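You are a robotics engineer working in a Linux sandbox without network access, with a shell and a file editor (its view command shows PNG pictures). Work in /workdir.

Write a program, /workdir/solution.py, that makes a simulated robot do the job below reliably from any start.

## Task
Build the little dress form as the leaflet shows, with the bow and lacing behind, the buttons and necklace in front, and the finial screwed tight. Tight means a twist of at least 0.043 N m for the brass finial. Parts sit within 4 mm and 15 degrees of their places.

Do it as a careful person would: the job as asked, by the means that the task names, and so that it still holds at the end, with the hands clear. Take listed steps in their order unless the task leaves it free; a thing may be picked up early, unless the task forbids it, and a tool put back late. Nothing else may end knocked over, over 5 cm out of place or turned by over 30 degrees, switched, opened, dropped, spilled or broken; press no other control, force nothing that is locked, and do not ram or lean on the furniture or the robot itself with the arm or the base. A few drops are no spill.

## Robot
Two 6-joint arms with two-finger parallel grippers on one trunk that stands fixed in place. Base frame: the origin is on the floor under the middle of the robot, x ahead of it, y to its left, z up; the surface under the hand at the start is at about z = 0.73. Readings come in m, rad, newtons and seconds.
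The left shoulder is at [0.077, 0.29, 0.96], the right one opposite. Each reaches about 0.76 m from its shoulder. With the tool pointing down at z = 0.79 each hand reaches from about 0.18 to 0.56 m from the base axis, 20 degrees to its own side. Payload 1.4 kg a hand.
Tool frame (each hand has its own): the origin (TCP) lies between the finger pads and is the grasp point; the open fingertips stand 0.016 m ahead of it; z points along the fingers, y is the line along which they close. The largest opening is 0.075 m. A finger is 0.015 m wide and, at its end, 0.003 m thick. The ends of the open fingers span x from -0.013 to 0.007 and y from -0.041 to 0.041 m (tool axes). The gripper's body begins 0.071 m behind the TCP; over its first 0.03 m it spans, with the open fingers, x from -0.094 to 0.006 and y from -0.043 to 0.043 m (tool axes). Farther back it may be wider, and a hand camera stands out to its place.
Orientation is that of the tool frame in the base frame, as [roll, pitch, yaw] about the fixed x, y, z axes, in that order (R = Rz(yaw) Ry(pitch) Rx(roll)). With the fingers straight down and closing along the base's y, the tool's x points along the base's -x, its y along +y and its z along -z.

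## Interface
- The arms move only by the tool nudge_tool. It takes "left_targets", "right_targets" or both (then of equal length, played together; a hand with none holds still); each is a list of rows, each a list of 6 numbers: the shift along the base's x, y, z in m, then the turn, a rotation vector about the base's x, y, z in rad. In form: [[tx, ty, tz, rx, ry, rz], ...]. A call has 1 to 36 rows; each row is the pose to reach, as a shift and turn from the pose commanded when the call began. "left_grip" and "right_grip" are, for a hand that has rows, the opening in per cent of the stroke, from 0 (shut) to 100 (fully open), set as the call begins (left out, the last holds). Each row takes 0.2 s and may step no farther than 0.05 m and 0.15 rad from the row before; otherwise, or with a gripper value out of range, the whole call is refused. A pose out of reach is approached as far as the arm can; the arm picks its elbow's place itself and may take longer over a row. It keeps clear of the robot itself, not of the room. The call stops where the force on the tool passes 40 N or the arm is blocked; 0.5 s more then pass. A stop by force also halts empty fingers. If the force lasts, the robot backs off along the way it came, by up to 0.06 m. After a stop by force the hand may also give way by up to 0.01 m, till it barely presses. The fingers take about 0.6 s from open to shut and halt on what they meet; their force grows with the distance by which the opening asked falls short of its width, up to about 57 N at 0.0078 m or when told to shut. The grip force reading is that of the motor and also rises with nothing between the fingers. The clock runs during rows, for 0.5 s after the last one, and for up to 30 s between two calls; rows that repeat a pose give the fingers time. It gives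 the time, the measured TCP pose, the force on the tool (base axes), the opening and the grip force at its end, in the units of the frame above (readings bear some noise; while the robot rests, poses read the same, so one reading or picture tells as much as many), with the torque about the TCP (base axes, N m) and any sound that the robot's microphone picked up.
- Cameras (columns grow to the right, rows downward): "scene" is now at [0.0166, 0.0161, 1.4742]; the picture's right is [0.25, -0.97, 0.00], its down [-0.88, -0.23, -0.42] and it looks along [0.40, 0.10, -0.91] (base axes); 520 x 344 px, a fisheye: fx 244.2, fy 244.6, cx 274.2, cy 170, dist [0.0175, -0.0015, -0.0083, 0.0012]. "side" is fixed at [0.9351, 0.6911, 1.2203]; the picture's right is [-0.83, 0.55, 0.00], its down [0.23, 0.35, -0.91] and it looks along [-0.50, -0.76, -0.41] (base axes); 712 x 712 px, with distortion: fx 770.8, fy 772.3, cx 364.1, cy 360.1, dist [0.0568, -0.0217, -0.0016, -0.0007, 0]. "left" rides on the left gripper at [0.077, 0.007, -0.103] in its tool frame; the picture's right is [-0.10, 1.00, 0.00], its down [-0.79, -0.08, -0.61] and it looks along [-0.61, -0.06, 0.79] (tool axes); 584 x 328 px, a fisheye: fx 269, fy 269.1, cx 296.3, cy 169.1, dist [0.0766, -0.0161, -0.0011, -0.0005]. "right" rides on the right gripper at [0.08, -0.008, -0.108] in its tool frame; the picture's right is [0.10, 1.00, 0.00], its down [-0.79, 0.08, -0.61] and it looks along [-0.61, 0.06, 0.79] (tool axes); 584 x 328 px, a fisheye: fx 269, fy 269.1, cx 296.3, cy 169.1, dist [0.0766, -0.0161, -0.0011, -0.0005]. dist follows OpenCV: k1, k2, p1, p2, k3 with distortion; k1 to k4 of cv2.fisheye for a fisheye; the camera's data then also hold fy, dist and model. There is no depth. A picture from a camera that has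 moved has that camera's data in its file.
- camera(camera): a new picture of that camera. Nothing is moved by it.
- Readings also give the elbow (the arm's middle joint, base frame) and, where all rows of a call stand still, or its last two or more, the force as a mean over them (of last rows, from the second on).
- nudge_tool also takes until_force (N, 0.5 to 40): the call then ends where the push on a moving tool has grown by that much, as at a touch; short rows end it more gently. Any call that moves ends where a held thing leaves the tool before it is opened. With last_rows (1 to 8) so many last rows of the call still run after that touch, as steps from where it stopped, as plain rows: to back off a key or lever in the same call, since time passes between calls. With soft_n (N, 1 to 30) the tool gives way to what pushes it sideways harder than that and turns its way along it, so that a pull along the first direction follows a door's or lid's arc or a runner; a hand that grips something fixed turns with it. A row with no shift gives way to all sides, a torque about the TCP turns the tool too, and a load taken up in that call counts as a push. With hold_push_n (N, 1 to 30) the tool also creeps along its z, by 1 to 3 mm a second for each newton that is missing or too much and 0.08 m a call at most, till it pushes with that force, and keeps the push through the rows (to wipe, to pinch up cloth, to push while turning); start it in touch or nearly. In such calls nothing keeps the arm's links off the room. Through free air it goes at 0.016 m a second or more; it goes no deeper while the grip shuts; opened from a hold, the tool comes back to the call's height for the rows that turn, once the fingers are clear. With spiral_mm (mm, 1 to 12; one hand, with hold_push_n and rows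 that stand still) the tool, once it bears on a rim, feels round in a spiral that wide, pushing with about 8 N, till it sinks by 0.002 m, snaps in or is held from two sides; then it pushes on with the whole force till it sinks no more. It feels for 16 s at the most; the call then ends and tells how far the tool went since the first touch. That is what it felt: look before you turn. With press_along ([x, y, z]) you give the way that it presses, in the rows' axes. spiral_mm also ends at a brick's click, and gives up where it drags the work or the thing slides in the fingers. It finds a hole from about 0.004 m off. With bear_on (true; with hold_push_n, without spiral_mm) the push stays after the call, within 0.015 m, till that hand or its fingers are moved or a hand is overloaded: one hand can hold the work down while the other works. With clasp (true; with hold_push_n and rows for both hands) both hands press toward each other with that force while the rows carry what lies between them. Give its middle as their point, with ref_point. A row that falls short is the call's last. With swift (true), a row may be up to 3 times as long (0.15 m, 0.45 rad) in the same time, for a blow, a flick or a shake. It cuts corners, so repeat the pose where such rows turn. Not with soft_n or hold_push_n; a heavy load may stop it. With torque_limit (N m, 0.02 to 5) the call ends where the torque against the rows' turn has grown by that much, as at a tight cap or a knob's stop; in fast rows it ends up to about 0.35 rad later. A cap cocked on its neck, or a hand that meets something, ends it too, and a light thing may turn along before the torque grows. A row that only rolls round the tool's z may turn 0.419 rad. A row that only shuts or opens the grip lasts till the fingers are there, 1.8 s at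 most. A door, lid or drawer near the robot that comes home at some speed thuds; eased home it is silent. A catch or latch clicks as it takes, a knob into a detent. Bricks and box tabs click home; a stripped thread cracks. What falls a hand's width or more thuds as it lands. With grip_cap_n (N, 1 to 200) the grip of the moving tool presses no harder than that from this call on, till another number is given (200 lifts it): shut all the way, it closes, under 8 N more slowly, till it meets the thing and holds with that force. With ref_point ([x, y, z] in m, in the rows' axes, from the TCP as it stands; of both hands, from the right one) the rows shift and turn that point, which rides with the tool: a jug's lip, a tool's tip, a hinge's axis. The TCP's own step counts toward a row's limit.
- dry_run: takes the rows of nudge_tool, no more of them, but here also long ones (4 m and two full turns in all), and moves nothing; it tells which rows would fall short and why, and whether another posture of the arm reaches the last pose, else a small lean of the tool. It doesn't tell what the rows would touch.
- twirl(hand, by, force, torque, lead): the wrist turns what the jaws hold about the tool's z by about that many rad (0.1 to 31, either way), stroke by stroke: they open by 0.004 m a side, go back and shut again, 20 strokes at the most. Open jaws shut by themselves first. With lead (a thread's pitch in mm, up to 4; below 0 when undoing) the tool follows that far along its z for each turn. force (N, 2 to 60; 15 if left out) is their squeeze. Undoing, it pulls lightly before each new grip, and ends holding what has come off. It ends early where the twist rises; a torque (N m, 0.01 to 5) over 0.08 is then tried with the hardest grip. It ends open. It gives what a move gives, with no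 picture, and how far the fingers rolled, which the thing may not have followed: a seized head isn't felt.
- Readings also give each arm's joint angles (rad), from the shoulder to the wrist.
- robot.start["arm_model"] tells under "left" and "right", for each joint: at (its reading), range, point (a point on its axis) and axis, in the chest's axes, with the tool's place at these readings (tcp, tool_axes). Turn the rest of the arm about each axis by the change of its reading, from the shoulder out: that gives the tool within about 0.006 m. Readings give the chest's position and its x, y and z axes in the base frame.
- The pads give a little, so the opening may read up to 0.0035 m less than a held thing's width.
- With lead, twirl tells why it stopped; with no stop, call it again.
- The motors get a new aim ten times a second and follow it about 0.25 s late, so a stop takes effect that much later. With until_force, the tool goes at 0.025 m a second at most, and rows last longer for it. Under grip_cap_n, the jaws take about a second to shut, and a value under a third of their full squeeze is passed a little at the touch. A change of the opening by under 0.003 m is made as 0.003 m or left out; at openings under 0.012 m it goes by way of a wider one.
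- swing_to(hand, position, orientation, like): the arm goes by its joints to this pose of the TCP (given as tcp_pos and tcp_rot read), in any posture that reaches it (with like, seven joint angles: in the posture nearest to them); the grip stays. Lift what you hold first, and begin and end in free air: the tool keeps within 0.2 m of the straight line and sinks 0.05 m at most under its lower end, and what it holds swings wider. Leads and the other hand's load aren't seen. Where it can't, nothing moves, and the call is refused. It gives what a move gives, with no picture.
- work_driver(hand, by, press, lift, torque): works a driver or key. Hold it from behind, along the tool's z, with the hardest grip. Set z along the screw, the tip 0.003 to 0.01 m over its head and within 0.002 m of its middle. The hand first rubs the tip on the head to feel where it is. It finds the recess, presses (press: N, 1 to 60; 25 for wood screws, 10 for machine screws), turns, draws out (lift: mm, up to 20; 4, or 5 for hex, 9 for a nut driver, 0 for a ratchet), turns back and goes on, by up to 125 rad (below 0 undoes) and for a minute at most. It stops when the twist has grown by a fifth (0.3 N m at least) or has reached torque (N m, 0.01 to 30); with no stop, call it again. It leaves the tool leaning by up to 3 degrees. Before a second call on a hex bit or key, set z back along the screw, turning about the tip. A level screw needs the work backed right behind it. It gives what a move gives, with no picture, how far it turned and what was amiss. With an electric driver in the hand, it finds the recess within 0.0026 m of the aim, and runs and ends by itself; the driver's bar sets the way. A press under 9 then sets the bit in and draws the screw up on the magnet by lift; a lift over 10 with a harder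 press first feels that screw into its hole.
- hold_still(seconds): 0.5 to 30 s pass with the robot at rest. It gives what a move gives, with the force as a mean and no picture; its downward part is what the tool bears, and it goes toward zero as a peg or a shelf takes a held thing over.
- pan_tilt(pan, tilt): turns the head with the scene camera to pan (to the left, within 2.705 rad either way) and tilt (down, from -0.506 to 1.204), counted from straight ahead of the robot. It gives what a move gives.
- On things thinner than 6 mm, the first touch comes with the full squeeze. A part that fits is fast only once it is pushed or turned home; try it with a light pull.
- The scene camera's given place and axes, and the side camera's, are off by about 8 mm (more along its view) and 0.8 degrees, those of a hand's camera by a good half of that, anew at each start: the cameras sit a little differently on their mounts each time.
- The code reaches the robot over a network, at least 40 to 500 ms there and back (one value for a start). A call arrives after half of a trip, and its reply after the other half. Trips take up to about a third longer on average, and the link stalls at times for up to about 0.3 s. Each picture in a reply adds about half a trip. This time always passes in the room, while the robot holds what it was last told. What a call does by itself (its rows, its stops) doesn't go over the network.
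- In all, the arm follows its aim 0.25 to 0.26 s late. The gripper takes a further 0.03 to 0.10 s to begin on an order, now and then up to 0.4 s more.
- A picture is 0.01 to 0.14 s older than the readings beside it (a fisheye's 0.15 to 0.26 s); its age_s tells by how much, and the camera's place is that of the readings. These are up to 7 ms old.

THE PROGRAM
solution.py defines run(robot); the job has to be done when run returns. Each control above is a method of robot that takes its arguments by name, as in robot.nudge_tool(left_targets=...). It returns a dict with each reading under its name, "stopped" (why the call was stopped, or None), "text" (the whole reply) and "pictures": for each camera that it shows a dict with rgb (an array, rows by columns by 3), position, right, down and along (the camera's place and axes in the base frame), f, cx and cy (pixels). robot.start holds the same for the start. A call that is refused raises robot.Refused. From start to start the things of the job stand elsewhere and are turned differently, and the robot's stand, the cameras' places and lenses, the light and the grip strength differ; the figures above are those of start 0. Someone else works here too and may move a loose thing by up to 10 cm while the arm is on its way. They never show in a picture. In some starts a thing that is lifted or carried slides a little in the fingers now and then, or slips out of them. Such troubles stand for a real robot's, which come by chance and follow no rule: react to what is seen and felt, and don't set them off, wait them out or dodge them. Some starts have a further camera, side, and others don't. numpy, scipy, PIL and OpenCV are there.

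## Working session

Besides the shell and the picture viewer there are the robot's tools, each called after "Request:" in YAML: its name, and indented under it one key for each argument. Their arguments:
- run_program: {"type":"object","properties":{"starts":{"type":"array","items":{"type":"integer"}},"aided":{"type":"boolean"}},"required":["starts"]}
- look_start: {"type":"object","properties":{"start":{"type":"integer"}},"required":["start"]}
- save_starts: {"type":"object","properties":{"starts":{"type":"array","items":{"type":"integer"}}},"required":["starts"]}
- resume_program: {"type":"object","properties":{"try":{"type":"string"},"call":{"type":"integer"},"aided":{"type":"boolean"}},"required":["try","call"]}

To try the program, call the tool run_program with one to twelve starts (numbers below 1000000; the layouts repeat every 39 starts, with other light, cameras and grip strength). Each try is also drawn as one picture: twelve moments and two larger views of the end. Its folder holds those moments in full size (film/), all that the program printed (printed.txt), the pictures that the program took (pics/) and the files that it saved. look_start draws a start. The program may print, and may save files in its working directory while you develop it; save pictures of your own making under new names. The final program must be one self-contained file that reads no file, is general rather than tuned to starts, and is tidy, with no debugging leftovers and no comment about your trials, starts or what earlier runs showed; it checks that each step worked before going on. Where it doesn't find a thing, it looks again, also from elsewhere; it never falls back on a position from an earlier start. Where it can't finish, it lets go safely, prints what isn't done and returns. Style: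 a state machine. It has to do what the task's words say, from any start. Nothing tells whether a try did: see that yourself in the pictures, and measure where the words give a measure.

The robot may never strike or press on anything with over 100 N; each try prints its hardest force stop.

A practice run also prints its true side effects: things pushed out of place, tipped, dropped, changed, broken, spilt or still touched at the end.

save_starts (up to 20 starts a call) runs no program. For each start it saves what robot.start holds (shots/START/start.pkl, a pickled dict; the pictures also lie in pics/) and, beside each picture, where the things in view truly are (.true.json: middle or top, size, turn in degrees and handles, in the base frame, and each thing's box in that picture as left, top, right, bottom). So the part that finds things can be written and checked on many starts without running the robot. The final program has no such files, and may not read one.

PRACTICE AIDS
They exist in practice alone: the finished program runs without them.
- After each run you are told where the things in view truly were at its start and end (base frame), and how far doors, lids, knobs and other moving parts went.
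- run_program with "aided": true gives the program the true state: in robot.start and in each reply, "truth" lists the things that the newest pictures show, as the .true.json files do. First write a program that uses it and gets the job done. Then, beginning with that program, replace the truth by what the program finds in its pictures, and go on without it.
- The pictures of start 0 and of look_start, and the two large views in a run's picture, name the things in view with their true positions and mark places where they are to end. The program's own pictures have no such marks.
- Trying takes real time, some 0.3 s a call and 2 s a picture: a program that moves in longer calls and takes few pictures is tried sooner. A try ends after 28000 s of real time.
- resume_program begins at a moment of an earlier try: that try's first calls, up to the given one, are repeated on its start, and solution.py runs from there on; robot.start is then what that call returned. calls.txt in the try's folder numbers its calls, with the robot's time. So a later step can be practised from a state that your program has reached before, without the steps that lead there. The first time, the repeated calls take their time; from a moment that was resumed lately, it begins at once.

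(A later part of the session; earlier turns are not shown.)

```bash
cd /workdir; cat src/80_plans.py; cat src/34_parts.py; sed -n 1,60p runs/042_start221/notes.txt | cut -c1-220; ls runs/042_start221/snap*
```

```text
# ---------------------------------------------------------------------------------------
# Grasps, and the choice of a move.
# ---------------------------------------------------------------------------------------

GRIP_POINT = np.array([0.0, 0.0, 11.5 * MM])
LIFT = 0.04
WORK_GAP = 4.5 * MM
HOOK_HEIGHT = 9.5 * MM
ROUND_STEP = 15 * DEG
# At what height a part's body is gripped, and its width there, in mm.
BODY_GRIPS = {"column": (17, 26), "hip": (10, 57), "corset": (12, 36), "bust": (20, 56),
              "neck": (11, 22.5), "finial": (8.5, 17.5)}
# Over how many round steps the hand has to be able to turn a part at its seat.
SWEEP_STEPS = {"neck": 7, "finial": 8}
EASY_ENOUGH = 0.12
# The fingers may meet a peg this much askew, at the cost of that share of ease.
SKEWS = {way * skew * DEG: share for skew, share in ((0, 1.0), (10, 0.3), (20, 0.1), (30, 0.04))
         for way in (-1, 1)}
# The tilts of a hand that grasps from above; the flattest ones reach farthest.
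TILTS = np.r_[-60:50:5, 50:66:1.5, 70] * DEG

# A way to hold a part: the least and most width that the shut fingers may read, their opening
# before that, the turns about its axis that make no odds, and tool poses in its frame.
Hold = namedtuple("Hold", "name kind widths opening turns grasps")
Move = namedtuple("Move", "ease hold hand turn grasp spot")
BY_PEG, BY_BODY, ANYHOW, BY_HOOK = range(4)


def turns_by(step):
    return spin(np.arange(0, 2 * np.pi - 0.01, step))


def hold_on(name, kind, width, step, grasps):
    opening = min(width + (12 if name == "finial" else 19) * MM, STROKE)
    grasps, balls = grasps @ shift(-GRIP_POINT), hand_balls(opening)
    clear = (part_gap(name, np.eye(4), carry(grasps, balls[:, :3])) - balls[:, 3]).min(-1) > 0.5 * MM
    widths = width * np.array([0.5 if kind == BY_PEG else 0.8, 1.25]) + 1 * MM
    return Hold(name, kind, widths, opening, turns_by(2 * np.pi if name in FACED else step), grasps[clear])


def standing_hold(name):
    """From above, by the peg, or by the body of a part that has none."""
    headings, tilts = grid(np.arange(4 if name in FACED else 1) * np.pi / 2, TILTS)
    tools = tool_turn(headings, tilts)
    if name in ROUND:
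        height, width = MM * np.array(BODY_GRIPS[name])
        grasps = shift(height * UP + 3 * MM * tools[:, :3, 2] * (1, 1, 0)) @ tools
        return hold_on(name, BY_BODY, width, ROUND_STEP, grasps)
    by_tips = shift(np.outer(np.interp(tilts, [52 * DEG, 56 * DEG], [0, -2 * MM]), UP))
    grasps = shift((HEIGHT[name] + 8.6 * MM) * UP) @ tools @ by_tips
    return hold_on(name, BY_PEG, 2 * PEG[0] * MM, np.pi / 2, grasps)


def lying_hold(name):
    """Across the body, so that the hand can stand the part up; a finial also by its ends."""
    height, width = MM * np.array(BODY_GRIPS[name])
    tools = tool_turn(*grid([-np.pi / 2, np.pi / 2] if name in FACED else [0.0], np.arange(-120, 121, 7.5) * DEG))
    grasps = shift(height * UP) @ tools @ shift(4 * MM * (name in FACED) * UP)
    if name == "finial":
        by_ends = shift(HEIGHT[name] / 2 * UP) @ spin(np.array([-0.5, 0.5]) * np.pi, (1, 0, 0))
        grasps = np.concatenate([grasps, shift(4 * MM * UP) @ grasps[abs(grasps[:, 2, 2]) < 0.5], by_ends])
    return hold_on(name, BY_BODY, width, ROUND_STEP, grasps)


def hook_hold(name):
    """With the shut fingertips behind a hoop's upper ring, midway between two tapes."""
    radius, height = MM * np.array(CAGES[name][1])
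    swings, tilts, rolls = grid(np.r_[-20:21:10] * DEG, np.r_[40:66:3] * DEG, np.r_[-100:101:25] * DEG)
    tools = tool_turn(swings, tilts) @ spin(rolls)
    points = carry(tools, finger_shape(0.0).edges[:, :3])
    rises = HOOK_HEIGHT - points[..., 2].min(-1)
    in_touch = points[..., 2] + rises[:, None] < height + WIRE_RADIUS
    hooks = points[np.arange(len(tools)), np.where(in_touch, points[..., 0], np.inf).argmin(-1)]
    grasps = spin(np.pi / 8) @ shift(np.c_[(-radius, 0) - hooks[:, :2], rises]) @ tools
    return Hold(name, BY_HOOK, None, 0.0, turns_by(np.pi / 4), grasps)


HOOKS = {name: hook_hold(name) for name in CAGES}
STANDING = {name: standing_hold(name) for name in ORDER}
LYING = {name: lying_hold(name) for name in BODY_GRIPS}


def any_hold(belief, name, random):
    """From any side through the middle of a part as it rests now; it may turn in the fingers."""
    frame, points = belief.value[name], SHAPES[name].edges[:, :3]
    middle = carry(frame, HEIGHT[name] / 2 * UP)
    tools = shift(middle + 1 * MM * UP) @ tool_turn(*random.uniform((0, -30 * DEG), (2 * np.pi, 65 * DEG), (2000, 2)).T)
    grasps = invert(frame) @ tools @ shift(-GRIP_POINT)
    widths = 2 * abs(carry(invert(grasps), points)[..., 1]).max(-1)
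    opening = min(np.median(widths) + 14 * MM, STROKE)
    least = 1.3 * SHAPES[name].rows[:2, 2].min()
    return Hold(name, ANYHOW, (least, opening - 3 * MM), opening, np.eye(4)[None], grasps[widths < opening - 7 * MM])


def raised(frame, height):
    return shift(height * UP) @ frame


def drawn_back(hold, tools, distance):
    """Where the hand comes from to take a part: from above, or else along its fingers."""
    return tools @ shift(-distance * UP) if hold.kind == ANYHOW else raised(tools, distance)


def below(name):
    return ORDER[ORDER.index(name) - 1]


def work_room(belief, hand, hold):
    close = built(belief) if hold.kind == ANYHOW else [below(hold.name)] if hold.name in ROUND else []
    return Room(belief, hand, hold.opening, close, without=[hold.name], other=False)


def ease_of(belief, hand, hold, tools):
    """From 0 (not at all) to 1: how well an arm can work at each tool pose and on its way there."""
    room = work_room(belief, hand, hold)
    q, gaps = room.fits(tools, WORK_JOINT_ROOM)
    ease, free = np.zeros(gaps.shape), gaps > WORK_GAP
    tools = tools[free]
    q_above, gaps_above = room.fits(drawn_back(hold, tools, LIFT), WORK_JOINT_ROOM)
    joints = np.minimum(room.joint_room(q[free]), room.joint_room(q_above))
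    tilt = np.arctan2(-tools[:, 2, 0], -tools[:, 2, 2])
    sightline = carry(tools, np.array([2.5 * GRIP_POINT, belief.value[hand + " camera"][:3, 3]]))
    blind = behind_chest(sightline[:, 0], sightline[:, 1])
    ease[free] = ((joints / 0.35).clip(0, 1) * ((gaps_above - WORK_GAP) / 0.02).clip(0, 1) * (1 - 0.8 * blind)
                  / (1 + ((tilt - 0.5) / 0.8) ** 2 + (tools[:, 2, 1] / 0.3) ** 2))
    for failure in belief.failures[hand]:
        off = gap(failure, tools)
        ease[free] *= 1 - 0.7 * np.exp(-(length(off[:, :3]) / 0.02) ** 2 - (length(off[:, 3:]) / 0.45) ** 2)
    return ease


def grasp_ease(belief, hand, hold, frames, wanted=True, sweep=1):
    """The ease of each wanted grasp on a part in each pose, and the turn that gives it."""
    wanted = np.broadcast_to(wanted, len(hold.grasps))
    table = np.zeros(frames.shape[:-2] + (len(hold.turns), len(wanted)))
    tools = frames[..., None, None, :, :] @ hold.turns[:, None] @ hold.grasps[wanted]
    table[..., wanted] = ease_of(belief, hand, hold, tools)
    table = ndimage.minimum_filter1d(table, sweep, axis=-2, mode="wrap")
    return table.max(-2), hold.turns[table.argmax(-2)]


def pick_ease(belief, hand, hold):
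    """Like grasp_ease, for a part where it is now; a loose peg turns to fit the fingers."""
    skews = SKEWS if hold.kind == BY_PEG else {0: 1.0}
    askew = spin(np.array(list(skews), float))
    ease, turns = grasp_ease(belief, hand, hold, belief.place(hold.name) @ askew)
    ease = ease * np.array(list(skews.values()))[:, None]
    best = ease.argmax(0)
    return ease.max(0), askew[best] @ turns[best, np.arange(len(best))]


def is_built(belief, name):
    return name in belief.value and belief.root(name) == "foot"


def built(belief):
    return [name for name in ORDER if is_built(belief, name)]


def seat_of(belief, name):
    """Where a part belongs: upright on the one below it, turned like that one and the foot."""
    under = belief.place(below(name))
    yaw = yaw_of(under) + np.clip(wrap(yaw_of(belief.place("foot")) - yaw_of(under)), -2 * DEG, 2 * DEG)
    return shift(carry(under, HEIGHT[below(name)] * UP)) @ spin(yaw)


def built_up_to(belief, name):
    """A copy of the belief in which it is this part's turn."""
    future = belief.copy()
    for each in ORDER[len(built(belief)):ORDER.index(name)]:
        future.put(each, shift(HEIGHT[below(each)] * UP), np.zeros(6), below(each))
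    return future


def seat_ease(future, hand, name):
    return grasp_ease(future, hand, STANDING[name], seat_of(future, name), sweep=SWEEP_STEPS.get(name, 1))[0]


def way_out(belief, name):
    """The level shift that a part on the board needs before it can be lifted past the built hoops."""
    away = (carry(belief.place(name), HEIGHT[name] / 2 * UP) - belief.place("foot")[:3, 3]) * (1, 1, 0)
    if not is_built(belief, "large hoop") or belief.value[name][2, 3] > PART_TOP:
        return np.zeros(3)
    return unit(away) * max(RADIUS["large hoop"] + RADIUS[name] + 8 * MM - length(away), 0.0)


def best_move(moves):
    move = max(moves, key=lambda each: each.ease, default=None)
    return move if move and move.ease > 0 else None


def direct_move(belief, name):
    """The best way to take a part straight to its seat when it is its turn, or None."""
    future, hold, moves = built_up_to(belief, name), STANDING[name], []
    if way_out(future, name).any() or is_lying(belief.value[name]) or belief.value[name][2, 3] > PART_TOP:
        return None
    for hand in SIDE:
        here, turns = pick_ease(future, hand, hold)
        ease = here * seat_ease(future, hand, name)
        best = ease.argmax()
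        moves.append(Move(ease[best], hold, hand, turns[best], hold.grasps[best], None))
    return best_move(moves)


def has_room(belief, name, spots, margin):
    """Whether a part on each of some spots would keep a margin from all the others."""
    free = np.ones(len(spots), bool)
    for other in belief.parts():
        if other != name:
            size = RADIUS["large hoop"] + 0.015 if other == "foot" else RADIUS[other]
            free &= length((spots - belief.place(other))[:, :2, 3]) > size + RADIUS[name] + margin
    return free


def free_spots(belief, name, count, random):
    """Upright poses on the board, within reach and with room round them, turned at random."""
    half = BAIZE_HALF - RADIUS[name] - 5 * MM
    x, y, yaw = random.uniform(np.r_[-half, 0], np.r_[half, 2 * np.pi], (12 * count, 3)).T
    spots = belief.place("board") @ shift(np.c_[x, y, 0 * x]) @ spin(yaw)
    near = np.min([length(spots[:, :2, 3] - arm_base(side)[:2]) for side in SIDE.values()], 0) < 0.62
    return spots[near & has_room(belief, name, spots, 0.02)][:count]


def leaning_poses(name):
    """Poses on the edge of its underside from which a part drops upright when it is let go."""
    depth = SHAPES[name].rows[0, 2]
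    leans = np.arctan2(2 * depth, HEIGHT[name]) * np.array([-0.55, -0.28, 0, 0.28, 0.55])
    frames = spin(leans, (1, 0, 0))
    return shift(np.outer(-carry(frames, SHAPES[name].edges[:, :3])[..., 2].min(-1), UP)) @ frames


def onward_ease(belief, name, spots):
    """How easily a part could be taken to its seat from each of some spots."""
    future, ease = built_up_to(belief, name), np.zeros(len(spots))
    for hand in SIDE:
        seat = seat_ease(future, hand, name)
        there = grasp_ease(future, hand, STANDING[name], spots, seat > 0.5 * seat.max())[0]
        ease = np.maximum(ease, (there * seat).max(-1))
    return ease


def move_to(belief, hold, spots, worth):
    """The best move that takes a part to one of some spots, each of which has a worth; or None."""
    moves = []
    for hand in SIDE if worth.any() else ():
        here, turns = pick_ease(belief, hand, hold)
        wanted = here > np.sort(np.r_[here, np.zeros(200)])[-200]
        there, spot_turns = grasp_ease(belief, hand, hold, spots, wanted)
        ease = here * there * worth[:, None]
        spot, best = np.unravel_index(ease.argmax(), ease.shape)
        moves.append(Move(ease[spot, best], hold, hand, turns[best], hold.grasps[best],
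                          spots[spot] @ spot_turns[spot, best]))
    return best_move(moves)


def halt_worth(belief, hold, halts, spots, worth):
    """How well a part could be taken from each of some halts to the spots, by way of others if need be."""
    tables = [(grasp_ease(belief, hand, hold, halts)[0],
               (grasp_ease(belief, hand, hold, spots)[0] * worth[:, None]).max(0)) for hand in SIDE]
    worth = np.zeros(len(halts))
    for _ in range(3):
        worth = np.max([(ease * np.maximum(onward, 0.3 * (ease * worth[:, None]).max(0))).max(1)
                        for ease, onward in tables], 0)
    return worth


def staging_move(belief, name, random):
    """The best way to put a part where it can be taken to its seat from, or else halfway there."""
    frame = belief.value[name]
    lying = is_lying(frame)
    hold = (LYING if lying else STANDING)[name]
    count = 100 if len(hold.turns) > 4 else 600
    spots = free_spots(belief, name, count * (1 + 2 * (lying and name in FACED)), random)
    worth = onward_ease(belief, name, spots)
    spots, worth = spots[worth > 2 * EASY_ENOUGH], worth[worth > 2 * EASY_ENOUGH]
    if lying:
        spots = spots @ random.choice(leaning_poses(name), len(spots))
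    move = move_to(belief, hold, spots, worth)
    if move or not len(spots):
        return move
    halts = free_spots(belief, name, 2 * count, random)
    unturned = np.arange(len(halts)) % 2 == 0
    if lying:
        lowest = carry(frame, SHAPES[name].edges[:, :3])[:, 2].min()
        rest = shift(-np.r_[carry(frame, HEIGHT[name] / 2 * UP)[:2], lowest]) @ frame
        halts = halts @ np.where(unturned[:, None, None], rest, random.choice(LYING_POSES[name], len(halts)))
    worth = halt_worth(belief, hold, halts, spots, worth)
    move = move_to(belief, hold, halts, worth)
    if move or name in CAGES:
        return move or pulling_move(belief, name)
    return move_to(belief, any_hold(belief, name, random), halts[unturned], worth[unturned])


def pulling_move(belief, name):
    """The best way to pull a hoop that can't be picked up some way toward an arm, or None."""
    hold, frame, moves = HOOKS[name], belief.place(name), []
    for hand in SIDE:
        ease, turns = pick_ease(belief, hand, hold)
        for i in np.argsort(-ease)[:min(np.count_nonzero(ease), 60)]:
            tool = frame @ turns[i] @ hold.grasps[i]
            ways = shift(np.outer(np.arange(0.03, 0.11, 0.01), -unit(tool[:3, 2] * (1, 1, 0))))
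            free = has_room(belief, name, ways @ frame, -5 * MM) & (ease_of(belief, hand, hold, ways @ tool) > 0)
            count = np.cumprod(free).sum()
            moves.append(Move(ease[i] * count**2, hold, hand, turns[i], hold.grasps[i], ways[count - 1] @ frame))
    return best_move(moves)


def spot_aside(belief, hand, hold, unsure, random):
    """Where the hand can best put down its part, away from some places in doubt, or None."""
    name = hold.name
    spots = free_spots(belief, name, 400, random)
    worth = 0.1 + (onward_ease(belief, name, spots) if built(belief) else np.zeros(len(spots)))
    for place in unsure:
        worth *= (length(spots[:, :3, 3] - place) / (0.15 + RADIUS[name])).clip(0, 1) ** 8
    if hold is not STANDING[name]:
        rests = np.concatenate([leaning_poses(name), LYING_POSES[name]])
        spots = spots @ random.choice(rests, len(spots)) @ random.choice(LYING[name].turns, len(spots))
        worth = np.where(is_lying(spots), 0.02, worth)
    worth = worth * ease_of(belief, hand, hold, spots @ invert(belief.value[name]))
    return spots[worth.argmax()] if worth.any() else None


def next_move(belief, random):
    """Puts awkward parts right while the form is still low, and else fetches the next one."""
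    for name in reversed(ORDER[len(built(belief)):]):
        direct = direct_move(belief, name)
        if not direct or direct.ease < EASY_ENOUGH:
            staged = staging_move(belief, name, random)
            if staged and not (direct and (direct.ease > 0.7 * staged.ease or staged.hold.kind >= ANYHOW)):
                return staged
    return direct


BOARD_TOP, BOARD_THICKNESS = 0.739, 0.009
BOARD_HALF, BAIZE_HALF = np.array([0.43, 0.165]), np.array([0.42, 0.155])

ORDER = list(LOFTS)
FACED, ROUND = ("hip", "corset", "bust"), ("neck", "finial")
HEIGHT = {name: MM * (18 if name == "neck" else rows[-1][0]) for name, rows in LOFTS.items()}
RADIUS = {name: MM * (CAGES[name][2][0] if name in CAGES else max(row[1] for row in rows))
          for name, rows in LOFTS.items()}


def part_shape(name):
    shape = Shape(LOFTS[name])
    if name not in ("neck", "finial"):
        shape.with_peg(HEIGHT[name] / MM, *PEG)
    return shape.with_cage(*CAGES[name]) if name in CAGES else shape


def board_shape():
    shape = Shape()
    for out in np.array([(1, 0, 0), (0, 1, 0), (-1, 0, 0), (0, -1, 0)]):
        half, along = np.r_[BAIZE_HALF, 0] / MM, np.cross(UP, out)
        shape.with_line([out * half + way * along * (half - 12) for way in (-1, 1)], out, UP, RIM, 8.0)
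    return shape


def finger_shape(width):
    shape = Shape()
    for side, edges in FINGER_EDGES.items():
        pad, back = (np.add(edge, (0, width / MM / 2, 0)) * (1, side, 1) for edge in edges)
        shape.with_line(pad, (0, -side, 0), (0.6, 0, -0.8))
        shape.with_line(back, (0, side, 0), (0.6, 0, -0.8))
        shape.with_line([pad[0], back[0]], (0.8, 0, 0.6), (0.6, 0, -0.8), step=1.0)
    return shape


SHAPES = {name: part_shape(name) for name in ORDER} | {"board": board_shape()}


[0 t0 c1] STATE find_board 
[3 t6 c1] travel l off [ 0.2  0.   0.1 -0.1  0.1  0.1]
[4 t6 c1] grip l 75 -> 75.0
[5 t9 c1] travel r off [0.1 0.  0.1 0.  0.2 0.2]
[6 t10 c1] grip r 75 -> 75.0
[7 t10 c2] STATE survey 
[8 t15 c2] travel l off [-0.2 -0.  -0.2  0.5  0.3  0.4]
[10 t18 c2] travel l off [ 0.2 -0.6  1.  -0.9 -0.1 -0.4]
[12 t22 c2] travel l off [-0.1  0.3 -0.3  0.1  0.2  0.3]
[14 t25 c2] travel l off [ 0.   0.1  0.1  0.  -0.2 -0.3]
[16 t27 c2] travel l off [ 0.  -0.4  0.4 -0.4 -0.1  0.1]
[18 t32 c2] travel l off [ 0.2  0.1  0.  -0.2  0.3  0.1]
[19 t34 c2] travel r off [ 0.  -0.1 -0.   0.2 -0.1  0.2]
[21 t38 c2] travel r off [-0.2  0.1  0.1  0.1 -0.1 -0.4]
[23 t40 c2] travel r off [-0.1 -0.2  0.2 -0.4  0.  -0. ]
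[25 t43 c2] travel r off [-0.1  0.2 -0.3  0.2 -0.2 -0.2]
[27 t48 c2] travel r off [-0.   0.4 -0.3  0.3 -0.1  0.3]
[28 t48 c4] calibrate 0.9343389009588595
[28 t48 c18] found foo:0.81 col:0.65 lar:0.76 mid:0.72 sma:0.75 hip:0.59 cor:0.69 bus:0.80 nec:0.75 fin:0.59
[28 t48 c19] STATE decide 
[28 t48 c20] STATE fetch finial left ease 0.29 tilt -23 skew -0 spot [ 341.6 -200. ] lean 21
[29 t70 c20] travel l off [ 0.1 -0.2  0.1  0.2  0.3 -0.2]
[30 t70 c20] look l lef:0.98/0.86/108 boa:1.00/0.98/24 fin:0.92/0.61/59 || 
[31 t72 c20] glide l miss [0.2 0.3 1.1] [ 0.1 -0.1  0.7]
[32 t72 c21] look l lef:0.97/0.84/108 boa:1.00/0.96/13 fin:0.91/0.60/68 || 
[33 t74 c21] glide l miss [-0.1 -0.5  0.3] [ 0.1 -0.3  0. ]
[34 t74 c21] look l lef:0.96/0.80/108 boa:1.00/0.97/12 fin:0.85/0.44/78 || 
[35 t75 c21] grip l 14 -> 17.3
[36 t76 c21] grip l 0 -> 16.8
[37 t78 c21] glide l miss [ 0.  -0.4 -2.4] [ 0.   0.  -0.1]
[38 t78 c21] look l boa:0.95/0.93/19 fin:0.89/0.57/41 || 
[38 t78 c21] STATE stage 
[39 t83 c21] travel r off [ 0.3  0.1 -0.3  0.2  0.4 -0.1]
[40 t88 c21] travel l off [-0.1  0.1 -0.2  0.7 -0.5  0.4]
[41 t88 c21] look l boa:0.34/0.09/91 fin:0.82/0.53/49 || 
[42 t91 c21] glide l miss [ 0.6 -0.3  0.4] [-0.1  0.3 -0.2]
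[43 t91 c21] look l boa:0.09/0.02/85 fin:0.75/0.51/51 || 
[44 t92 c21] glide l miss [ 0.1 -0.4  0.8] [ 0.  -0.5 -0.1]
[45 t93 c21] grip l 30 -> 29.8
[46 t95 c21] glide l miss [ 0.2 -0.5 -2.3] [-0.1 -0.3 -0.1]
[47 t95 c21] look l lef:0.98/0.86/108 boa:0.34/0.09/96 fin:0.94/0.74/83 || 
[47 t95 c21] STATE decide 
[47 t95 c22] STATE fetch bust left ease 0.79 tilt 45 skew 0 spot [ 377.3 -138.5] lean 0
[48 t101 c22] travel l off [ 0.2  0.   0.2 -0.7  0.5 -0. ]
[49 t101 c22] look l lef:0.99/0.92/107 boa:0.99/0.93/66 bus:0.96/0.78/100 || 
[50 t103 c22] glide l miss [-0.1 -0.4  0.8] [ 0.1  0.3 -0.1]
[51 t103 c22] look l lef:0.99/0.92/107 boa:0.96/0.90/67 bus:0.96/0.78/113 || 
[52 t105 c22] glide l miss [-1.1  0.2  1.4] [ 0.1  0.3 -0.3]
[53 t105 c23] look l lef:0.99/0.91/107 boa:0.92/0.77/66 bus:0.93/0.72/113 || 
[54 t106 c23] glide l miss [-0.2  0.3 -1.8] [ 0.1  0.1 -0.1]
[55 t106 c23] look l lef:0.99/0.92/108 boa:0.94/0.77/64 bus:0.94/0.75/115 || 
[56 t108 c23] grip l 0 -> 7.9
[57 t110 c23] glide l miss [-0.8  0.2 -3.4] [ 0.1  0.5 -0. ]
[58 t110 c23] look l boa:1.00/0.96/56 bus:0.97/0.73/94 || 
[58 t110 c23] STATE stage 
[59 t116 c23] travel l off [-0.1  0.5 -0.4  0.3 -0.2  0.1]
[60 t116 c23] look l boa:0.52/0.26/122 bus:0.97/0.78/93 || 
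[61 t118 c23] glide l miss [-0.9  0.7  1. ] [-0.   0.   0.1]
[62 t118 c23] look l boa:0.41/0.16/116 bus:0.96/0.78/94 || 
[63 t120 c23] glide l miss [-0.1  0.7 -0.2] [ 0.3 -0.  -0. ]
runs/042_start221/snap_0028.pkl
runs/042_start221/snap_0047.pkl
runs/042_start221/snap_0066.pkl
runs/042_start221/snap_0093.pkl
runs/042_start221/snap_0102.pkl
runs/042_start221/snap_0123.pkl
runs/042_start221/snap_0153.pkl
runs/042_start221/snap_0184.pkl
runs/042_start221/snap_0210.pkl
runs/042_start221/snap_0245.pkl
runs/042_start221/snap_0271.pkl
runs/042_start221/snap_0299.pkl
runs/042_start221/snap_0330.pkl
runs/042_start221/snap_0361.pkl
runs/042_start221/snap_0365.pkl
runs/042_start221/snap_0374.pkl
runs/042_start221/snap_0375.pkl
runs/042_start221/snap_0384.pkl
runs/042_start221/snap_0385.pkl
runs/042_start221/snap_0394.pkl
runs/042_start221/snap_0395.pkl
runs/042_start221/snap_0404.pkl
runs/042_start221/snap_0405.pkl
runs/042_start221/snap_0414.pkl
runs/042_start221/snap_0415.pkl
runs/042_start221/snap_0424.pkl
runs/042_start221/snap_0425.pkl
runs/042_start221/snap_0434.pkl
runs/042_start221/snap_0435.pkl
runs/042_start221/snap_0444.pkl
runs/042_start221/snap_0445.pkl
runs/042_start221/snap_0454.pkl
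runs/042_start221/snap_0455.pkl
runs/042_start221/snap_0464.pkl
runs/042_start221/snap_0465.pkl
runs/042_start221/snap_0474.pkl
runs/042_start221/snap_0475.pkl
runs/042_start221/snap_0484.pkl
runs/042_start221/snap_0485.pkl
runs/042_start221/snap_0494.pkl
runs/042_start221/snap_0495.pkl
runs/042_start221/snap_0504.pkl
runs/042_start221/snap_0505.pkl
runs/042_start221/snap_0514.pkl
runs/042_start221/snap_0515.pkl
runs/042_start221/snap_0524.pkl
runs/042_start221/snap_0525.pkl
runs/042_start221/snap_0534.pkl
runs/042_start221/snap_0535.pkl
runs/042_start221/snap_0544.pkl
runs/042_start221/snap_0545.pkl
runs/042_start221/snap_0554.pkl
runs/042_start221/snap_0555.pkl
runs/042_start221/snap_0564.pkl
runs/042_start221/snap_0565.pkl
runs/042_start221/snap_0574.pkl
runs/042_start221/snap_0575.pkl
runs/042_start221/snap_0584.pkl
runs/042_start221/snap_0585.pkl
runs/042_start221/snap_0594.pkl
runs/042_start221/snap_0595.pkl
runs/042_start221/snap_0604.pkl
```

```bash
cd /workdir; cat src/20_kinematics.py src/60_room.py; cat dev/util.py dev/t_plan.py
```

```text
# ---------------------------------------------------------------------------------------
# The arms' kinematics and bulk.
# ---------------------------------------------------------------------------------------

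SIDE = {"left": 1, "right": -1}
OTHER = {"left": "right", "right": "left"}
JOINTS_READ = [0, 1, 3, 4, 5, 6]
JOINT_LOW = np.array([-1.9, -1.3, 0.42, -1.536, 0.035, -2.059])
JOINT_HIGH = np.array([1.9, 2.059, 2.95, 1.536, 3.107, 2.059])
UPPER_ARM, FOREARM, FOREARM_BEND = 0.264, np.hypot(0.245, 0.06), np.arctan2(0.06, 0.245)
SHOULDER_OUT, WRIST_LINK = 0.02, 0.074
WRIST_IN_TOOL = np.array([-0.044, 0.0, -0.1663])
LINK_WEIGHTS = 9.81 * np.array([0.0, 1.47, 0.98, 0.47, 0.4, 0.7])
STROKE = 0.075

Chain = namedtuple("Chain", "tool pivots axes")


def arm_base(side):
    return np.array([0.06, 0.3 * side, 0.96])


def forward(side, q):
    """The tool's pose and each joint's pivot and axis at the joint angles q."""
    cos, sin = np.cos, np.sin
    q1, q2, q3, q4, q5, q6 = np.moveaxis(np.asarray(q, float)[..., None], -2, 0)
    out = np.concatenate([cos(q1), -side * sin(q1), 0 * q1], -1)
    across = np.concatenate([side * sin(q1), cos(q1), 0 * q1], -1)
    shoulder = arm_base(side) + SHOULDER_OUT * out
    elbow = shoulder + UPPER_ARM * (sin(q2) * out + cos(q2) * UP)
    slope = q2 + q3 - FOREARM_BEND
    knuckle = elbow + FOREARM * (sin(slope) * out + cos(slope) * UP)
    pitch = q2 + q3 + q4
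    link, hinge = sin(pitch) * out + cos(pitch) * UP, cos(pitch) * out - sin(pitch) * UP
    wrist = knuckle + WRIST_LINK * link
    z = sin(q5) * link - side * cos(q5) * across
    flank = sin(q5) * across + side * cos(q5) * link
    x, y = cos(q6) * hinge - side * sin(q6) * flank, cos(q6) * flank + side * sin(q6) * hinge
    turn = np.stack([x, y, z], -1)
    pivots = np.stack([arm_base(side) + 0 * out, shoulder, elbow, knuckle, wrist, wrist], -2)
    axes = np.stack([-side * UP + 0 * out, across, across, across, -side * hinge, -side * z], -2)
    return Chain(pose(turn, wrist - turn @ WRIST_IN_TOOL), pivots, axes)


def inverse(side, tool):
    """The joint angles that reach a tool pose; NaN where it is too far."""
    x, z = tool[..., :3, 0], tool[..., :3, 2]
    wrist = tool[..., :3, 3] + tool[..., :3, :3] @ WRIST_IN_TOOL - arm_base(side)
    out = unit(wrist * [1, 1, 0])
    across = np.cross(UP, out)
    sideways = dot(z, across)
    link = unit(z - sideways[..., None] * across)
    knuckle = wrist - WRIST_LINK * link
    reach, height = dot(knuckle, out) - SHOULDER_OUT, knuckle[..., 2]
    fold = (reach**2 + height**2 - UPPER_ARM**2 - FOREARM**2) / (2 * UPPER_ARM * FOREARM)
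    fold = np.where(abs(fold) < 1, np.arccos(np.clip(fold, -1, 1)), np.nan)
    q2 = np.arctan2(reach, height) - np.arctan2(FOREARM * np.sin(fold),
                                                UPPER_ARM + FOREARM * np.cos(fold))
    q3 = fold + FOREARM_BEND
    pitch = np.arctan2(dot(link, out), link[..., 2]) % (2 * np.pi)
    hinge = np.cross(across, link)
    roll = np.arctan2(dot(x, np.cross(z, hinge)), dot(x, hinge))
    return np.stack([-side * np.arctan2(out[..., 1], out[..., 0]), q2, q3, pitch - q2 - q3,
                     np.pi / 2 + side * np.arcsin(np.clip(sideways, -1, 1)), -side * roll], -1)


def joint_room(q):
    """How far the nearest joint is from the end of its range; below zero out of reach."""
    return np.nan_to_num(np.minimum(q - JOINT_LOW, JOINT_HIGH - q).min(-1), nan=-1.0)


def gravity_torques(chain):
    pivots, ahead = chain.pivots, chain.tool[..., None, :3, 2]
    centres = np.concatenate([(pivots[..., :4, :] + pivots[..., 1:5, :]) / 2,
                              pivots[..., 4:, :] + [[0.02], [0.08]] * ahead], -2)
    moments = np.flip(np.cumsum(np.flip(centres * LINK_WEIGHTS[:, None], -2), -2), -2)
    borne = np.cumsum(LINK_WEIGHTS[::-1])[::-1]
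    return dot(chain.axes, np.cross(moments - pivots * borne[:, None], -UP))


def camera_mount(side):
    along, right = np.array([-0.6095, -0.0595 * side, 0.7905]), np.array([-0.0975 * side, 0.9953, 0])
    turn = rot(rotvec(np.stack([right, np.cross(along, right), along], -1)))
    return pose(turn, [0.0798, 0.0078 * side, -0.108])


# Balls (x, y, z, radius in mm, tool frame) that fill a shut finger and the rest of the hand.
FINGER_BALLS = MM * np.array([
    (4.5, 1.5, 14.5, 1.5), (-3, 1.5, 14.5, 1.5), (4, 2.2, 6, 2.5), (-10, 2.2, 6, 2.5),
    (3, 3, -4, 4), (-8, 3, -4, 4), (-18, 3, -4, 4), (1, 4.5, -16, 6), (-13, 4.5, -16, 6),
    (-27, 4.5, -16, 6), (-2, 8, -30, 10), (-21, 8, -30, 10), (-39, 8, -30, 10),
    (-5, 12, -45, 14), (-30, 12, -45, 14), (-55, 12, -45, 14),
    (-7, 13, -63, 16), (-32, 13, -63, 16), (-57, 13, -63, 16), (-80, 13, -63, 16)])
HAND_BALLS = MM * np.array(
    [(x, y, -84, 21) for x in (-8, -44, -80) for y in (-33, 0, 33)]
    + [(-44, 0, -112, 35), (-44, 0, -142, 36), (-44, 0, -172, 42), (-82, 0, -106, 21),
       (5, 0, -118, 11), (26, 0, -116, 11), (47, 0, -114, 11), (66, 0, -112, 14),
       (84, 0, -112, 25)])


def hand_balls(width):
    finger = FINGER_BALLS + [0, width / 2, 0, 0]
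    return np.vstack([finger, finger * [1, -1, 1, 1], HAND_BALLS])


def arm_balls(side, q, riders):
    """Centres and radii of balls round the arm's links and of those that ride on its tool."""
    chain = forward(side, q)
    _, shoulder, elbow, knuckle, wrist, _ = np.moveaxis(chain.pivots, -2, 0)
    hinge = side * chain.axes[..., 4, :]
    crook = elbow + 0.06 * np.cross(unit(knuckle - elbow), chain.axes[..., 2, :])
    links = [wrist + 0.052 * hinge, knuckle + 0.03 * hinge, knuckle, elbow]
    links += [crook + share * (knuckle - crook) for share in (0.1, 0.35, 0.6, 0.8)]
    links += [shoulder + share * (elbow - shoulder) for share in (0.5, 0.75)]
    radii = np.r_[riders[:, 3], 0.042, 0.04, 0.045, 0.055, [0.046] * 6]
    return np.concatenate([carry(chain.tool, riders[:, :3]), np.stack(links, -2)], -2), radii


# ---------------------------------------------------------------------------------------
# The room, as far as a moving hand has to keep clear of it, and paths through it.
# ---------------------------------------------------------------------------------------

LEAFLET_HALF, LEAFLET_FOOT, LEAFLET_TOP = 0.28, np.array([0.17, -0.009]), np.array([0.3, 0.26])
PART_TOP = 0.047
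CLOSE_WORK = 4 * MM
TRAVEL_GAP = 14 * MM
STACK_PADDING = 6 * MM
WORK_JOINT_ROOM = 0.08
JOINT_REACH = np.array([0.45, 0.45, 0.45, 0.3, 0.22, 0.12])


def distance_chart(shape):
    """The distance from a part, by height (from -0.1 m) and radius, in cells of half a mm."""
    z, r = np.mgrid[-200:300, :340] * 0.5 * MM
    radius = np.interp(z, shape.rows[:, 0], shape.rows[:, 1:3].max(1) + abs(shape.rows[:, 3]) / 2)
    points = shape.edges[:, :3]
    corners = np.c_[length(points[:, :2]), points[:, 2]][points[:, 2] <= shape.body_height]
    filled = ((r <= radius) & (z >= 0) & (z <= shape.rows[-1, 0])).astype(np.uint8)
    if WIRE in shape.edges[:, 12]:
        hull = cv2.convexHull((np.vstack([corners, corners * (0, 1)]) / (0.5 * MM) + (0, 200)).astype(np.int32))
        cv2.fillConvexPoly(filled, hull, 1)
    outside, inside = (ndimage.distance_transform_edt(mask) for mask in (1 - filled, filled))
    return ((outside - inside) * 0.5 * MM).astype(np.float32)


def part_balls(name):
    """Balls that fill a part, in its own frame."""
    height, radius = HEIGHT[name], RADIUS[name]
    size = min(radius, height / 2) + 2 * MM
    ring = radius - size + 3 * MM
    angle = np.linspace(0, 2 * np.pi, 1 + int(2 * np.pi * ring / size), endpoint=False)
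    levels = [height / 2] if 2 * size > height else [size - 3 * MM, height - size + 3 * MM]
    return np.array([(r * np.cos(a), r * np.sin(a), z, size) for z in levels
                     for r, a in [(0, 0)] + [(ring, a) for a in angle if ring > 4 * MM]])


CHARTS = {name: distance_chart(SHAPES[name]) for name in ORDER}
PART_BALLS = {name: part_balls(name) for name in ORDER}


def moved_balls(frame, balls):
    return np.c_[carry(frame, balls[:, :3]), balls[:, 3]]


def box_gap(points, middle, half):
    beyond = abs(points - middle) - half
    return length(beyond.clip(0)) + beyond.max(-1).clip(None, 0)


def part_gap(name, frame, points):
    local = carry(invert(frame), points)
    return sample(CHARTS[name], np.stack([length(local[..., :2]), local[..., 2] + 0.1], -1) / (0.5 * MM))


def ball_gap(points, balls):
    squares = dot(points, points)[..., None] - 2 * points @ balls[:, :3].T + dot(balls[:, :3], balls[:, :3])
    return (np.sqrt(squares.clip(0)) - balls[:, 3]).min(-1)


def empty_seats(belief):
    """Where on the form the next parts would be, as far as they are missing."""
    stack, seats = built(belief), {}
    for name in takewhile(lambda name: name not in belief.value, ORDER[len(stack):] if stack else ()):
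        seats[name] = raised(seats[below(name)] if seats else belief.place(stack[-1]), HEIGHT[below(name)])
    return seats


class Room:
    """The obstacles of one arm.

    Its fingers and its load may come CLOSE_WORK nearer to the board and to the parts named in
    close; other built parts get a wider berth.  As long as a part is missing, an empty hand
    keeps above all that could be that part, and clear of its seat.
    """

    def __init__(self, belief, hand, width=None, close=(), without=(), other=True):
        self.belief, self.hand, self.close = belief, hand, close
        self.to_board = invert(belief.place("board"))
        self.riders = hand_balls(belief.posture[hand].width if width is None else width)
        held = belief.held(hand)
        if held and held not in without:
            self.riders = np.vstack([self.riders, moved_balls(belief.value[held], PART_BALLS[held])])
        self.frames = {name: belief.place(name) for name in belief.parts()
                       if name != held and name not in without} | empty_seats(belief)
        self.floor = 0.0 if held or len(belief.parts()) == len(ORDER) else PART_TOP
        self.balls = placed_balls(belief, OTHER[hand]) if other else None

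    def gaps(self, q):
        """How far the arm is from the nearest obstacle, for any stack of joint angles."""
        centres, radii = arm_balls(SIDE[self.hand], q, self.riders)
        centres = centres + self.belief.arm_shift(self.hand)
        allowed = np.zeros(len(radii))
        allowed[:2 * len(FINGER_BALLS)] = CLOSE_WORK
        allowed[2 * len(FINGER_BALLS) + len(HAND_BALLS):len(self.riders)] = 3 * CLOSE_WORK
        local = carry(self.to_board, centres)
        half = np.r_[BOARD_HALF, BOARD_THICKNESS]
        ground = np.minimum(local[..., 2] + BOARD_THICKNESS, box_gap(local, -BOARD_THICKNESS * UP, half))
        face = unit(LEAFLET_TOP - LEAFLET_FOOT)[::-1] * (-1, 1)
        leaflet = np.max([(local[..., 1:] - LEAFLET_FOOT) @ face, abs(local[..., 0]) - LEAFLET_HALF,
                          local[..., 2] - LEAFLET_TOP[1]], 0)
        gaps = [ground - self.floor + allowed, leaflet, box_gap(centres, CHEST_MIDDLE, CHEST_HALF),
                length(centres[..., :2]) - 0.09]
        if self.balls is not None:
            gaps.append(ball_gap(centres, self.balls) - 0.015)
        for name, frame in self.frames.items():
            padding = STACK_PADDING if self.belief.parent.get(name) in ORDER else 0.0
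            gaps.append(part_gap(name, frame, centres) + (allowed if name in self.close else -padding))
        return (np.min(gaps, 0) - radii).min(-1)

    def joint_room(self, q):
        return joint_room(q - self.belief.value[self.hand][:6])

    def fits(self, tools, joint_margin):
        """The joint angles for each tool pose, and its gap to the obstacles (-1 out of reach)."""
        q = self.belief.solve(self.hand, tools)
        gaps, reached = np.full(q.shape[:-1], -1.0), self.joint_room(q) > joint_margin
        if reached.any():
            gaps[reached] = np.concatenate([self.gaps(part) for part in np.array_split(
                q[reached], 1 + reached.sum() // 300)])
        return q, gaps

    def path(self, goal, margin=TRAVEL_GAP):
        """Joint angles at close steps on a short free way to the goal, or None."""
        start = self.belief.joints(self.hand)
        ends = np.array([start, goal])
        end_gaps = self.gaps(ends)

        def free(q):
            away = length((q[:, None] - ends) * JOINT_REACH)
            return self.gaps(q) > np.minimum((end_gaps - 1 * MM + 0.1 * away).min(-1), margin)

        nodes = np.vstack([ends, self._waypoints(ends)])
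        nodes = nodes[np.r_[True, True, free(nodes[2:])]]
        costs = length((nodes[:, None] - nodes) * JOINT_REACH) + 0.02
        checked = set()
        for _ in range(400):
            before = csgraph.dijkstra(costs, indices=1, return_predecessors=True)[1]
            route = [0]
            while route[-1] > 1 or len(route) == 1:
                route.append(before[route[-1]])
            if route[-1] < 0:
                break
            for a, b in zip(route, route[1:]):
                if (a, b) not in checked and not free(joint_line(nodes[a], nodes[b], 0.012)).all():
                    costs[a, b] = costs[b, a] = 0
                    break
                checked.add((a, b))
            else:
                legs = [joint_line(nodes[a], nodes[b], 0.004) for a, b in zip(route, route[1:])]
                return np.vstack([start] + legs)
        return None

    def _waypoints(self, ends):
        tools = shift(self.belief.arm_shift(self.hand)) @ forward(SIDE[self.hand], ends).tool
        raised = [shift(rise * UP) @ tools @ shift(-back * UP)
                  for rise, back in ((0.03, 0), (0.07, 0), (0.03, 0.05), (0.1, 0.06), (0, 0.1))]
        random = np.random.default_rng(0)
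        between = ends[0] + random.random((90, 1)) * (ends[1] - ends[0])
        between += random.random((90, 1)) * (0.35 * random.normal(size=(90, 6)) - [0, 0.55, 0.1, -0.2, 0, 0])
        nodes = np.vstack([self.belief.solve(self.hand, np.concatenate(raised)), between])
        return nodes[self.joint_room(nodes) > WORK_JOINT_ROOM]


def joint_line(start, end, step):
    count = 1 + int(length((end - start) * JOINT_REACH) / step)
    return start + np.arange(1, count + 1)[:, None] / count * (end - start)


def tool_line(start, end, step=2 * MM):
    """Poses at close steps from one to the other, the first left out."""
    change = gap(start, end)
    count = 1 + int(max(length(change[:3]), 0.15 * length(change[3:])) / step)
    return nudged(start, np.arange(1, count + 1)[:, None] / count * change)


import sys; sys.path.insert(0,'/workdir')
import core
from core import *
import pickle, time
from mont import mont
np.set_printoptions(precision=2,suppress=True,linewidth=190)
TN={'cast foot':'foot','turned column':'column','large skirt hoop':'large hoop','middle skirt hoop':'middle hoop','small skirt hoop':'small hoop','hip block':'hip','corset block':'corset','bust block':'bust','neck piece':'neck','brass finial':'finial','teal project board':'board'}
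OFF={'hip':-.005,'corset':.0026,'bust':.0033}
def tpose(t):
    n=TN[t['name']];y=np.radians(t['yaw']);o=OFF.get(n,0)
    if n=='board': return pose(rot(UP*y),[*t['centre'][:2],.739])
    if n=='finial' and t['tilt']>60:
        R=rot(UP*y)@rot([0,np.pi/2,0]);return pose(R,np.array(t['centre'])-R[:,2]*.011)
    return pose(rot(UP*y),[t['centre'][0]-o*np.sin(y),t['centre'][1]+o*np.cos(y),t['foot_top_z'][0]])
def readlog(path):
    L=[]
    with open(path,'rb') as f:
        while True:
            try: x=pickle.load(f)
            except EOFError: break
            if isinstance(x,list): L+=x
            else: L.append(x)
    return L
def old_views(run):
    """views of the hand cameras in an old log, with the truth at that time"""
    L=readlog(f'/workdir/runs/{run}/log.pkl');post={};T={};out=[]
    for name,k,r in L:
        if 't' in r:
            for h in SIDE:
                q=np.array(r[h+'_joint angles'])[JOINTS_READ]
                sense=np.clip(post[h].sense+(q-post[h].q)/.004,-1,1) if h in post else np.zeros(6)
                post[h]=Posture(q,sense,r[h+'_width'])
        now=set()
        for t in r.get('truth',[]):
            if t['name'] in TN: T[TN[t['name']]]=t;now.add(TN[t['name']])
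        if name=='camera' and k['camera'] in SIDE:
            v=View(k['camera'],r['pictures'][k['camera']],post);v.truth=dict(T);v.now=now;v.tag=r.get('tag','');out.append(v)
    return out
def dots(im,uv,col,s):
    for u in uv:
        if np.all(np.abs(u)<5000): cv2.circle(im,tuple(int(round(((a+.5)*s-.5)*8)) for a in u),int(5+s),col,-1,cv2.LINE_AA,3)
def overlay(b,v,s=1.5,names=None,mask=False,gamma=.7):
    im=cv2.resize((255*(v.image[:,:,::-1]/255.)**gamma).astype(np.uint8),None,fx=s,fy=s,interpolation=cv2.INTER_CUBIC)
    v.aim(b);fr={n:b.place(n) for n in b.parts()}
    if mask:
        m=cv2.resize(v.covered,im.shape[1::-1]);im[cv2.morphologyEx(m,cv2.MORPH_GRADIENT,np.ones((2,2),np.uint8))>0]=(255,0,255)
    for n in names or ['board',v.hand]+b.parts():
        if n is None: continue
        t=Trace(v,b,n);t.drop_hidden(v,fr)
        if len(t)<3: continue
        t.link(b,b.motion(v.camera));t.measure(v,3);w=t.match(np.zeros(len(b.cov)),.8)[1]
        dots(im,t.pixels[w>.5],(0,255,0),s);dots(im,t.pixels[w<=.5],(0,0,255),s)
    return im
def brief(seen): return ' '.join(f'{n[:3]}:{s.support:.2f}/{s.points}' for n,s in seen.items())
def err(A,B): return gap(A,B)*np.r_[[1000]*3,[57.3]*3]
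class Fake:
    def __init__(s,st): s.start=st
    def camera(s,camera): return s.start
class End(BaseException): pass
class Replay:
    class Refused(Exception): pass
    def __init__(s,run): s.L=readlog(f'/workdir/runs/{run}/log.pkl');s.start=s.L[0][2];s.i=0;s.truth={};s.off=0;s._t(s.start)
    def _t(s,r):
        for t in r.get('truth',[]) or []: s.truth[TN.get(t['name'],t['name'])]=t
    def __getattr__(s,name):
        def call(**k):
            s.i+=1
            if s.i>=len(s.L): raise End('log ends')
            n,kk,r=s.L[s.i]
            if n!=name or k.get('camera')!=kk.get('camera'): raise End(f'diverged at {s.i}: {name} {k.get("camera")} vs {n} {kk.get("camera")}')
            s._t(r);return r
        return call
def survey_of(run):
    """belief after the head pictures, hand views and truth of a survey log"""
    L=readlog(f'/workdir/runs/{run}/log.pkl');f=Fake(L[0][2]);rig=Rig(f);b=rig.belief;V=[];T={}
    for name,k,r in L:
        for t in r.get('truth',[]) or []: T.setdefault(TN.get(t['name'],t['name']),t)
        if 't' in r:
            rig.reading=r
            for h in SIDE:
                q=rig.angles(h);b.move_arm(h,Posture(q,sense_after(b.posture[h].sense,[q-b.posture[h].q])[-1],rig.width(h)))
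        if name=='camera':
            f.start=r;v=rig.picture(k['camera'])
            if v.hand: V.append(v)
            elif not V: find_board(b,v)
            if len(V)==10: break
    return b,V,T
import glob,os
SURVEYS=sorted(os.path.basename(p) for p in glob.glob('/workdir/runs/02[34]_*'))
def crop(b,v,point,half=40,s=4,names=(),gamma=.8):
    """enlarged crop round a world point, with the outlines of some things"""
    v.aim(b);u=v.pixels(point);M=np.array([[s,0,(half-u[0])*s],[0,s,(half-u[1])*s]])
    im=cv2.warpAffine((255*(v.image[:,:,::-1]/255.)**gamma).astype(np.uint8),M,(2*half*s,)*2,flags=cv2.INTER_CUBIC)
    fr={n:b.place(n) for n in b.parts()}
    for n in names:
        if n not in b.value: continue
        t=Trace(v,b,n);t.drop_hidden(v,fr)
        if len(t)<3: continue
        t.link(b,b.motion(v.camera));t.measure(v,3);w=t.match(np.zeros(len(b.cov)),.8)[1]
        for p,ww in zip(t.pixels,w): cv2.circle(im,tuple(np.round((M@np.r_[p,1])*8).astype(int)),9,(0,255,0) if ww>.5 else (0,0,255),-1,cv2.LINE_AA,3)
    return im
def unplain(d):
    b=object.__new__(Belief);d.setdefault('failures',{h:() for h in SIDE});b.__dict__=dict(d,posture={h:Posture(*p) for h,p in d['posture'].items()});return b
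def looks_of(run):
    """{call number: (belief after the look, view)} of a full run"""
    L=readlog(f'/workdir/runs/{run}/log.pkl');out={}
    for n,hand,d in readlog(f'/workdir/runs/{run}/beliefs.pkl'):
        b=unplain(d);v=View(hand,L[n][2]['pictures'][hand],b.posture);v.truth={TN[t['name']]:t for t in L[n][2].get('truth',[]) or [] if t['name'] in TN};out[n]=(b,v)
    return out
def snap_of(run,n=None):
    fs=sorted(glob.glob(f'/workdir/runs/{run}/snap_*.pkl'));f=fs[-1] if n is None else [x for x in fs if int(x[-8:-4])>=n][0]
    return unplain(pickle.load(open(f,'rb'))['belief'])
def twist_looks(run):
    out=[]
    for k,d,hand,image,lens,truth in pickle.load(open(f'/tmp/tw_{run}.pkl','rb')):
        b=unplain(d);v=object.__new__(View);v.__dict__=dict(hand=hand,camera=hand+' camera',image=image.astype(np.float32),lens=lens,postures=dict(b.posture),masks=[],truth=truth);v.aim(b);out.append((k,b,v))
    return out
TW=sorted(os.path.basename(p)[3:-4] for p in glob.glob('/tmp/tw_*.pkl'))
FIN=sorted(os.path.basename(p)[4:-4] for p in glob.glob('/tmp/fin_*.pkl'))
def fin_looks(run):
    """[(call, belief after, view)] from the fetch of the finial to its first stroke"""
    D=pickle.load(open(f'/tmp/fin_{run}.pkl','rb'));out=[]
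    for n,name,k,r in D['log']:
        if name=='camera' and n in D['beliefs'] and n<=D['span'][1]:
            h,d=D['beliefs'][n];b=unplain(d);v=View(h,r['pictures'][h],b.posture);v.truth={TN[t['name']]:t for t in r.get('truth',[]) or [] if t['name'] in TN};v.aim(b);out.append((n,b,v))
    return out

_cand=Search.candidates;Search.log=()
def _logged(S,*a):
    x=_cand(S,*a);S.log=list(S.log)+x;return x
Search.candidates=_logged
from util import *
import tools_truth as tt
def truth_belief(s):
    T={TN[n]:t for n,t in tt.truth(s).items() if n in TN};b=Belief()
    for h in SIDE: b.move_arm(h,Posture(PARKED[h],np.zeros(6),STROKE))
    B=tpose(T['board']) if 'board' in T else tpose(T['foot'])@shift([0,.03,0]);B[2,3]=BOARD_TOP;b.put('board',B,np.zeros(6))
    for n in ORDER:
        X=invert(B)@tpose(T[n]);t=T[n]
        if 3<t['tilt']<60:
            spot=X[:2,3];beyond=abs(spot)-BOARD_HALF;out=np.r_[np.sign(spot)*(beyond==beyond.max()),0]
            X=shift(np.r_[spot,-.003])@spin(t['tilt']*DEG,np.cross(UP,out))@pose(X[:3,:3])
        b.put(n,X,np.zeros(6),'board')
    return b
def tilt_of(T): return np.degrees(np.arctan2(-T[2,0],-T[2,2]))
def sk(m):
    a=round(np.degrees(wrap(yaw_of(m.turn),np.pi/2)));return f'[SK{a}]' if a and m.hold.name not in ROUND else ''
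if __name__=='__main__':
  for s in map(int,sys.argv[1:]):
    b=truth_belief(s);o=[];t0=time.time();R=np.random.default_rng(0)
    for n in ORDER[:0:-1]:
        for k in range(3):
            m=direct_move(b,n)
            if m is None or m.ease<EASY_ENOUGH:
                t1=time.time();m2=staging_move(b,n,R)
                if m2 is None: o.append(f'{n[:3]} NOSTAGE({m.ease if m else 0:.2f})');break
                o.append(f'{n[:3]}>{m2.hand[0]}{tilt_of(b.place(n)@m2.turn@m2.grasp):.0f}/{tilt_of(m2.spot@m2.grasp):.0f}:{m2.ease:.2f}{sk(m2)}({time.time()-t1:.0f}s)')
                X=m2.spot
                if lean_of(X)<1: X=shift(np.r_[X[:2,3],BOARD_TOP])@spin(yaw_of(X))
                b.put(n,invert(b.place('board'))@X,np.zeros(6),'board')
    o.append('||')
    for n in ORDER[1:]:
        m=direct_move(b,n);o.append(f'{m.hand[0]}{tilt_of(m.grasp):.0f}:{m.ease:.1f}{sk(m)}' if m else n[:3]+':NONE')
    print(s,' '.join(o),f'{time.time()-t0:.0f}s')
```

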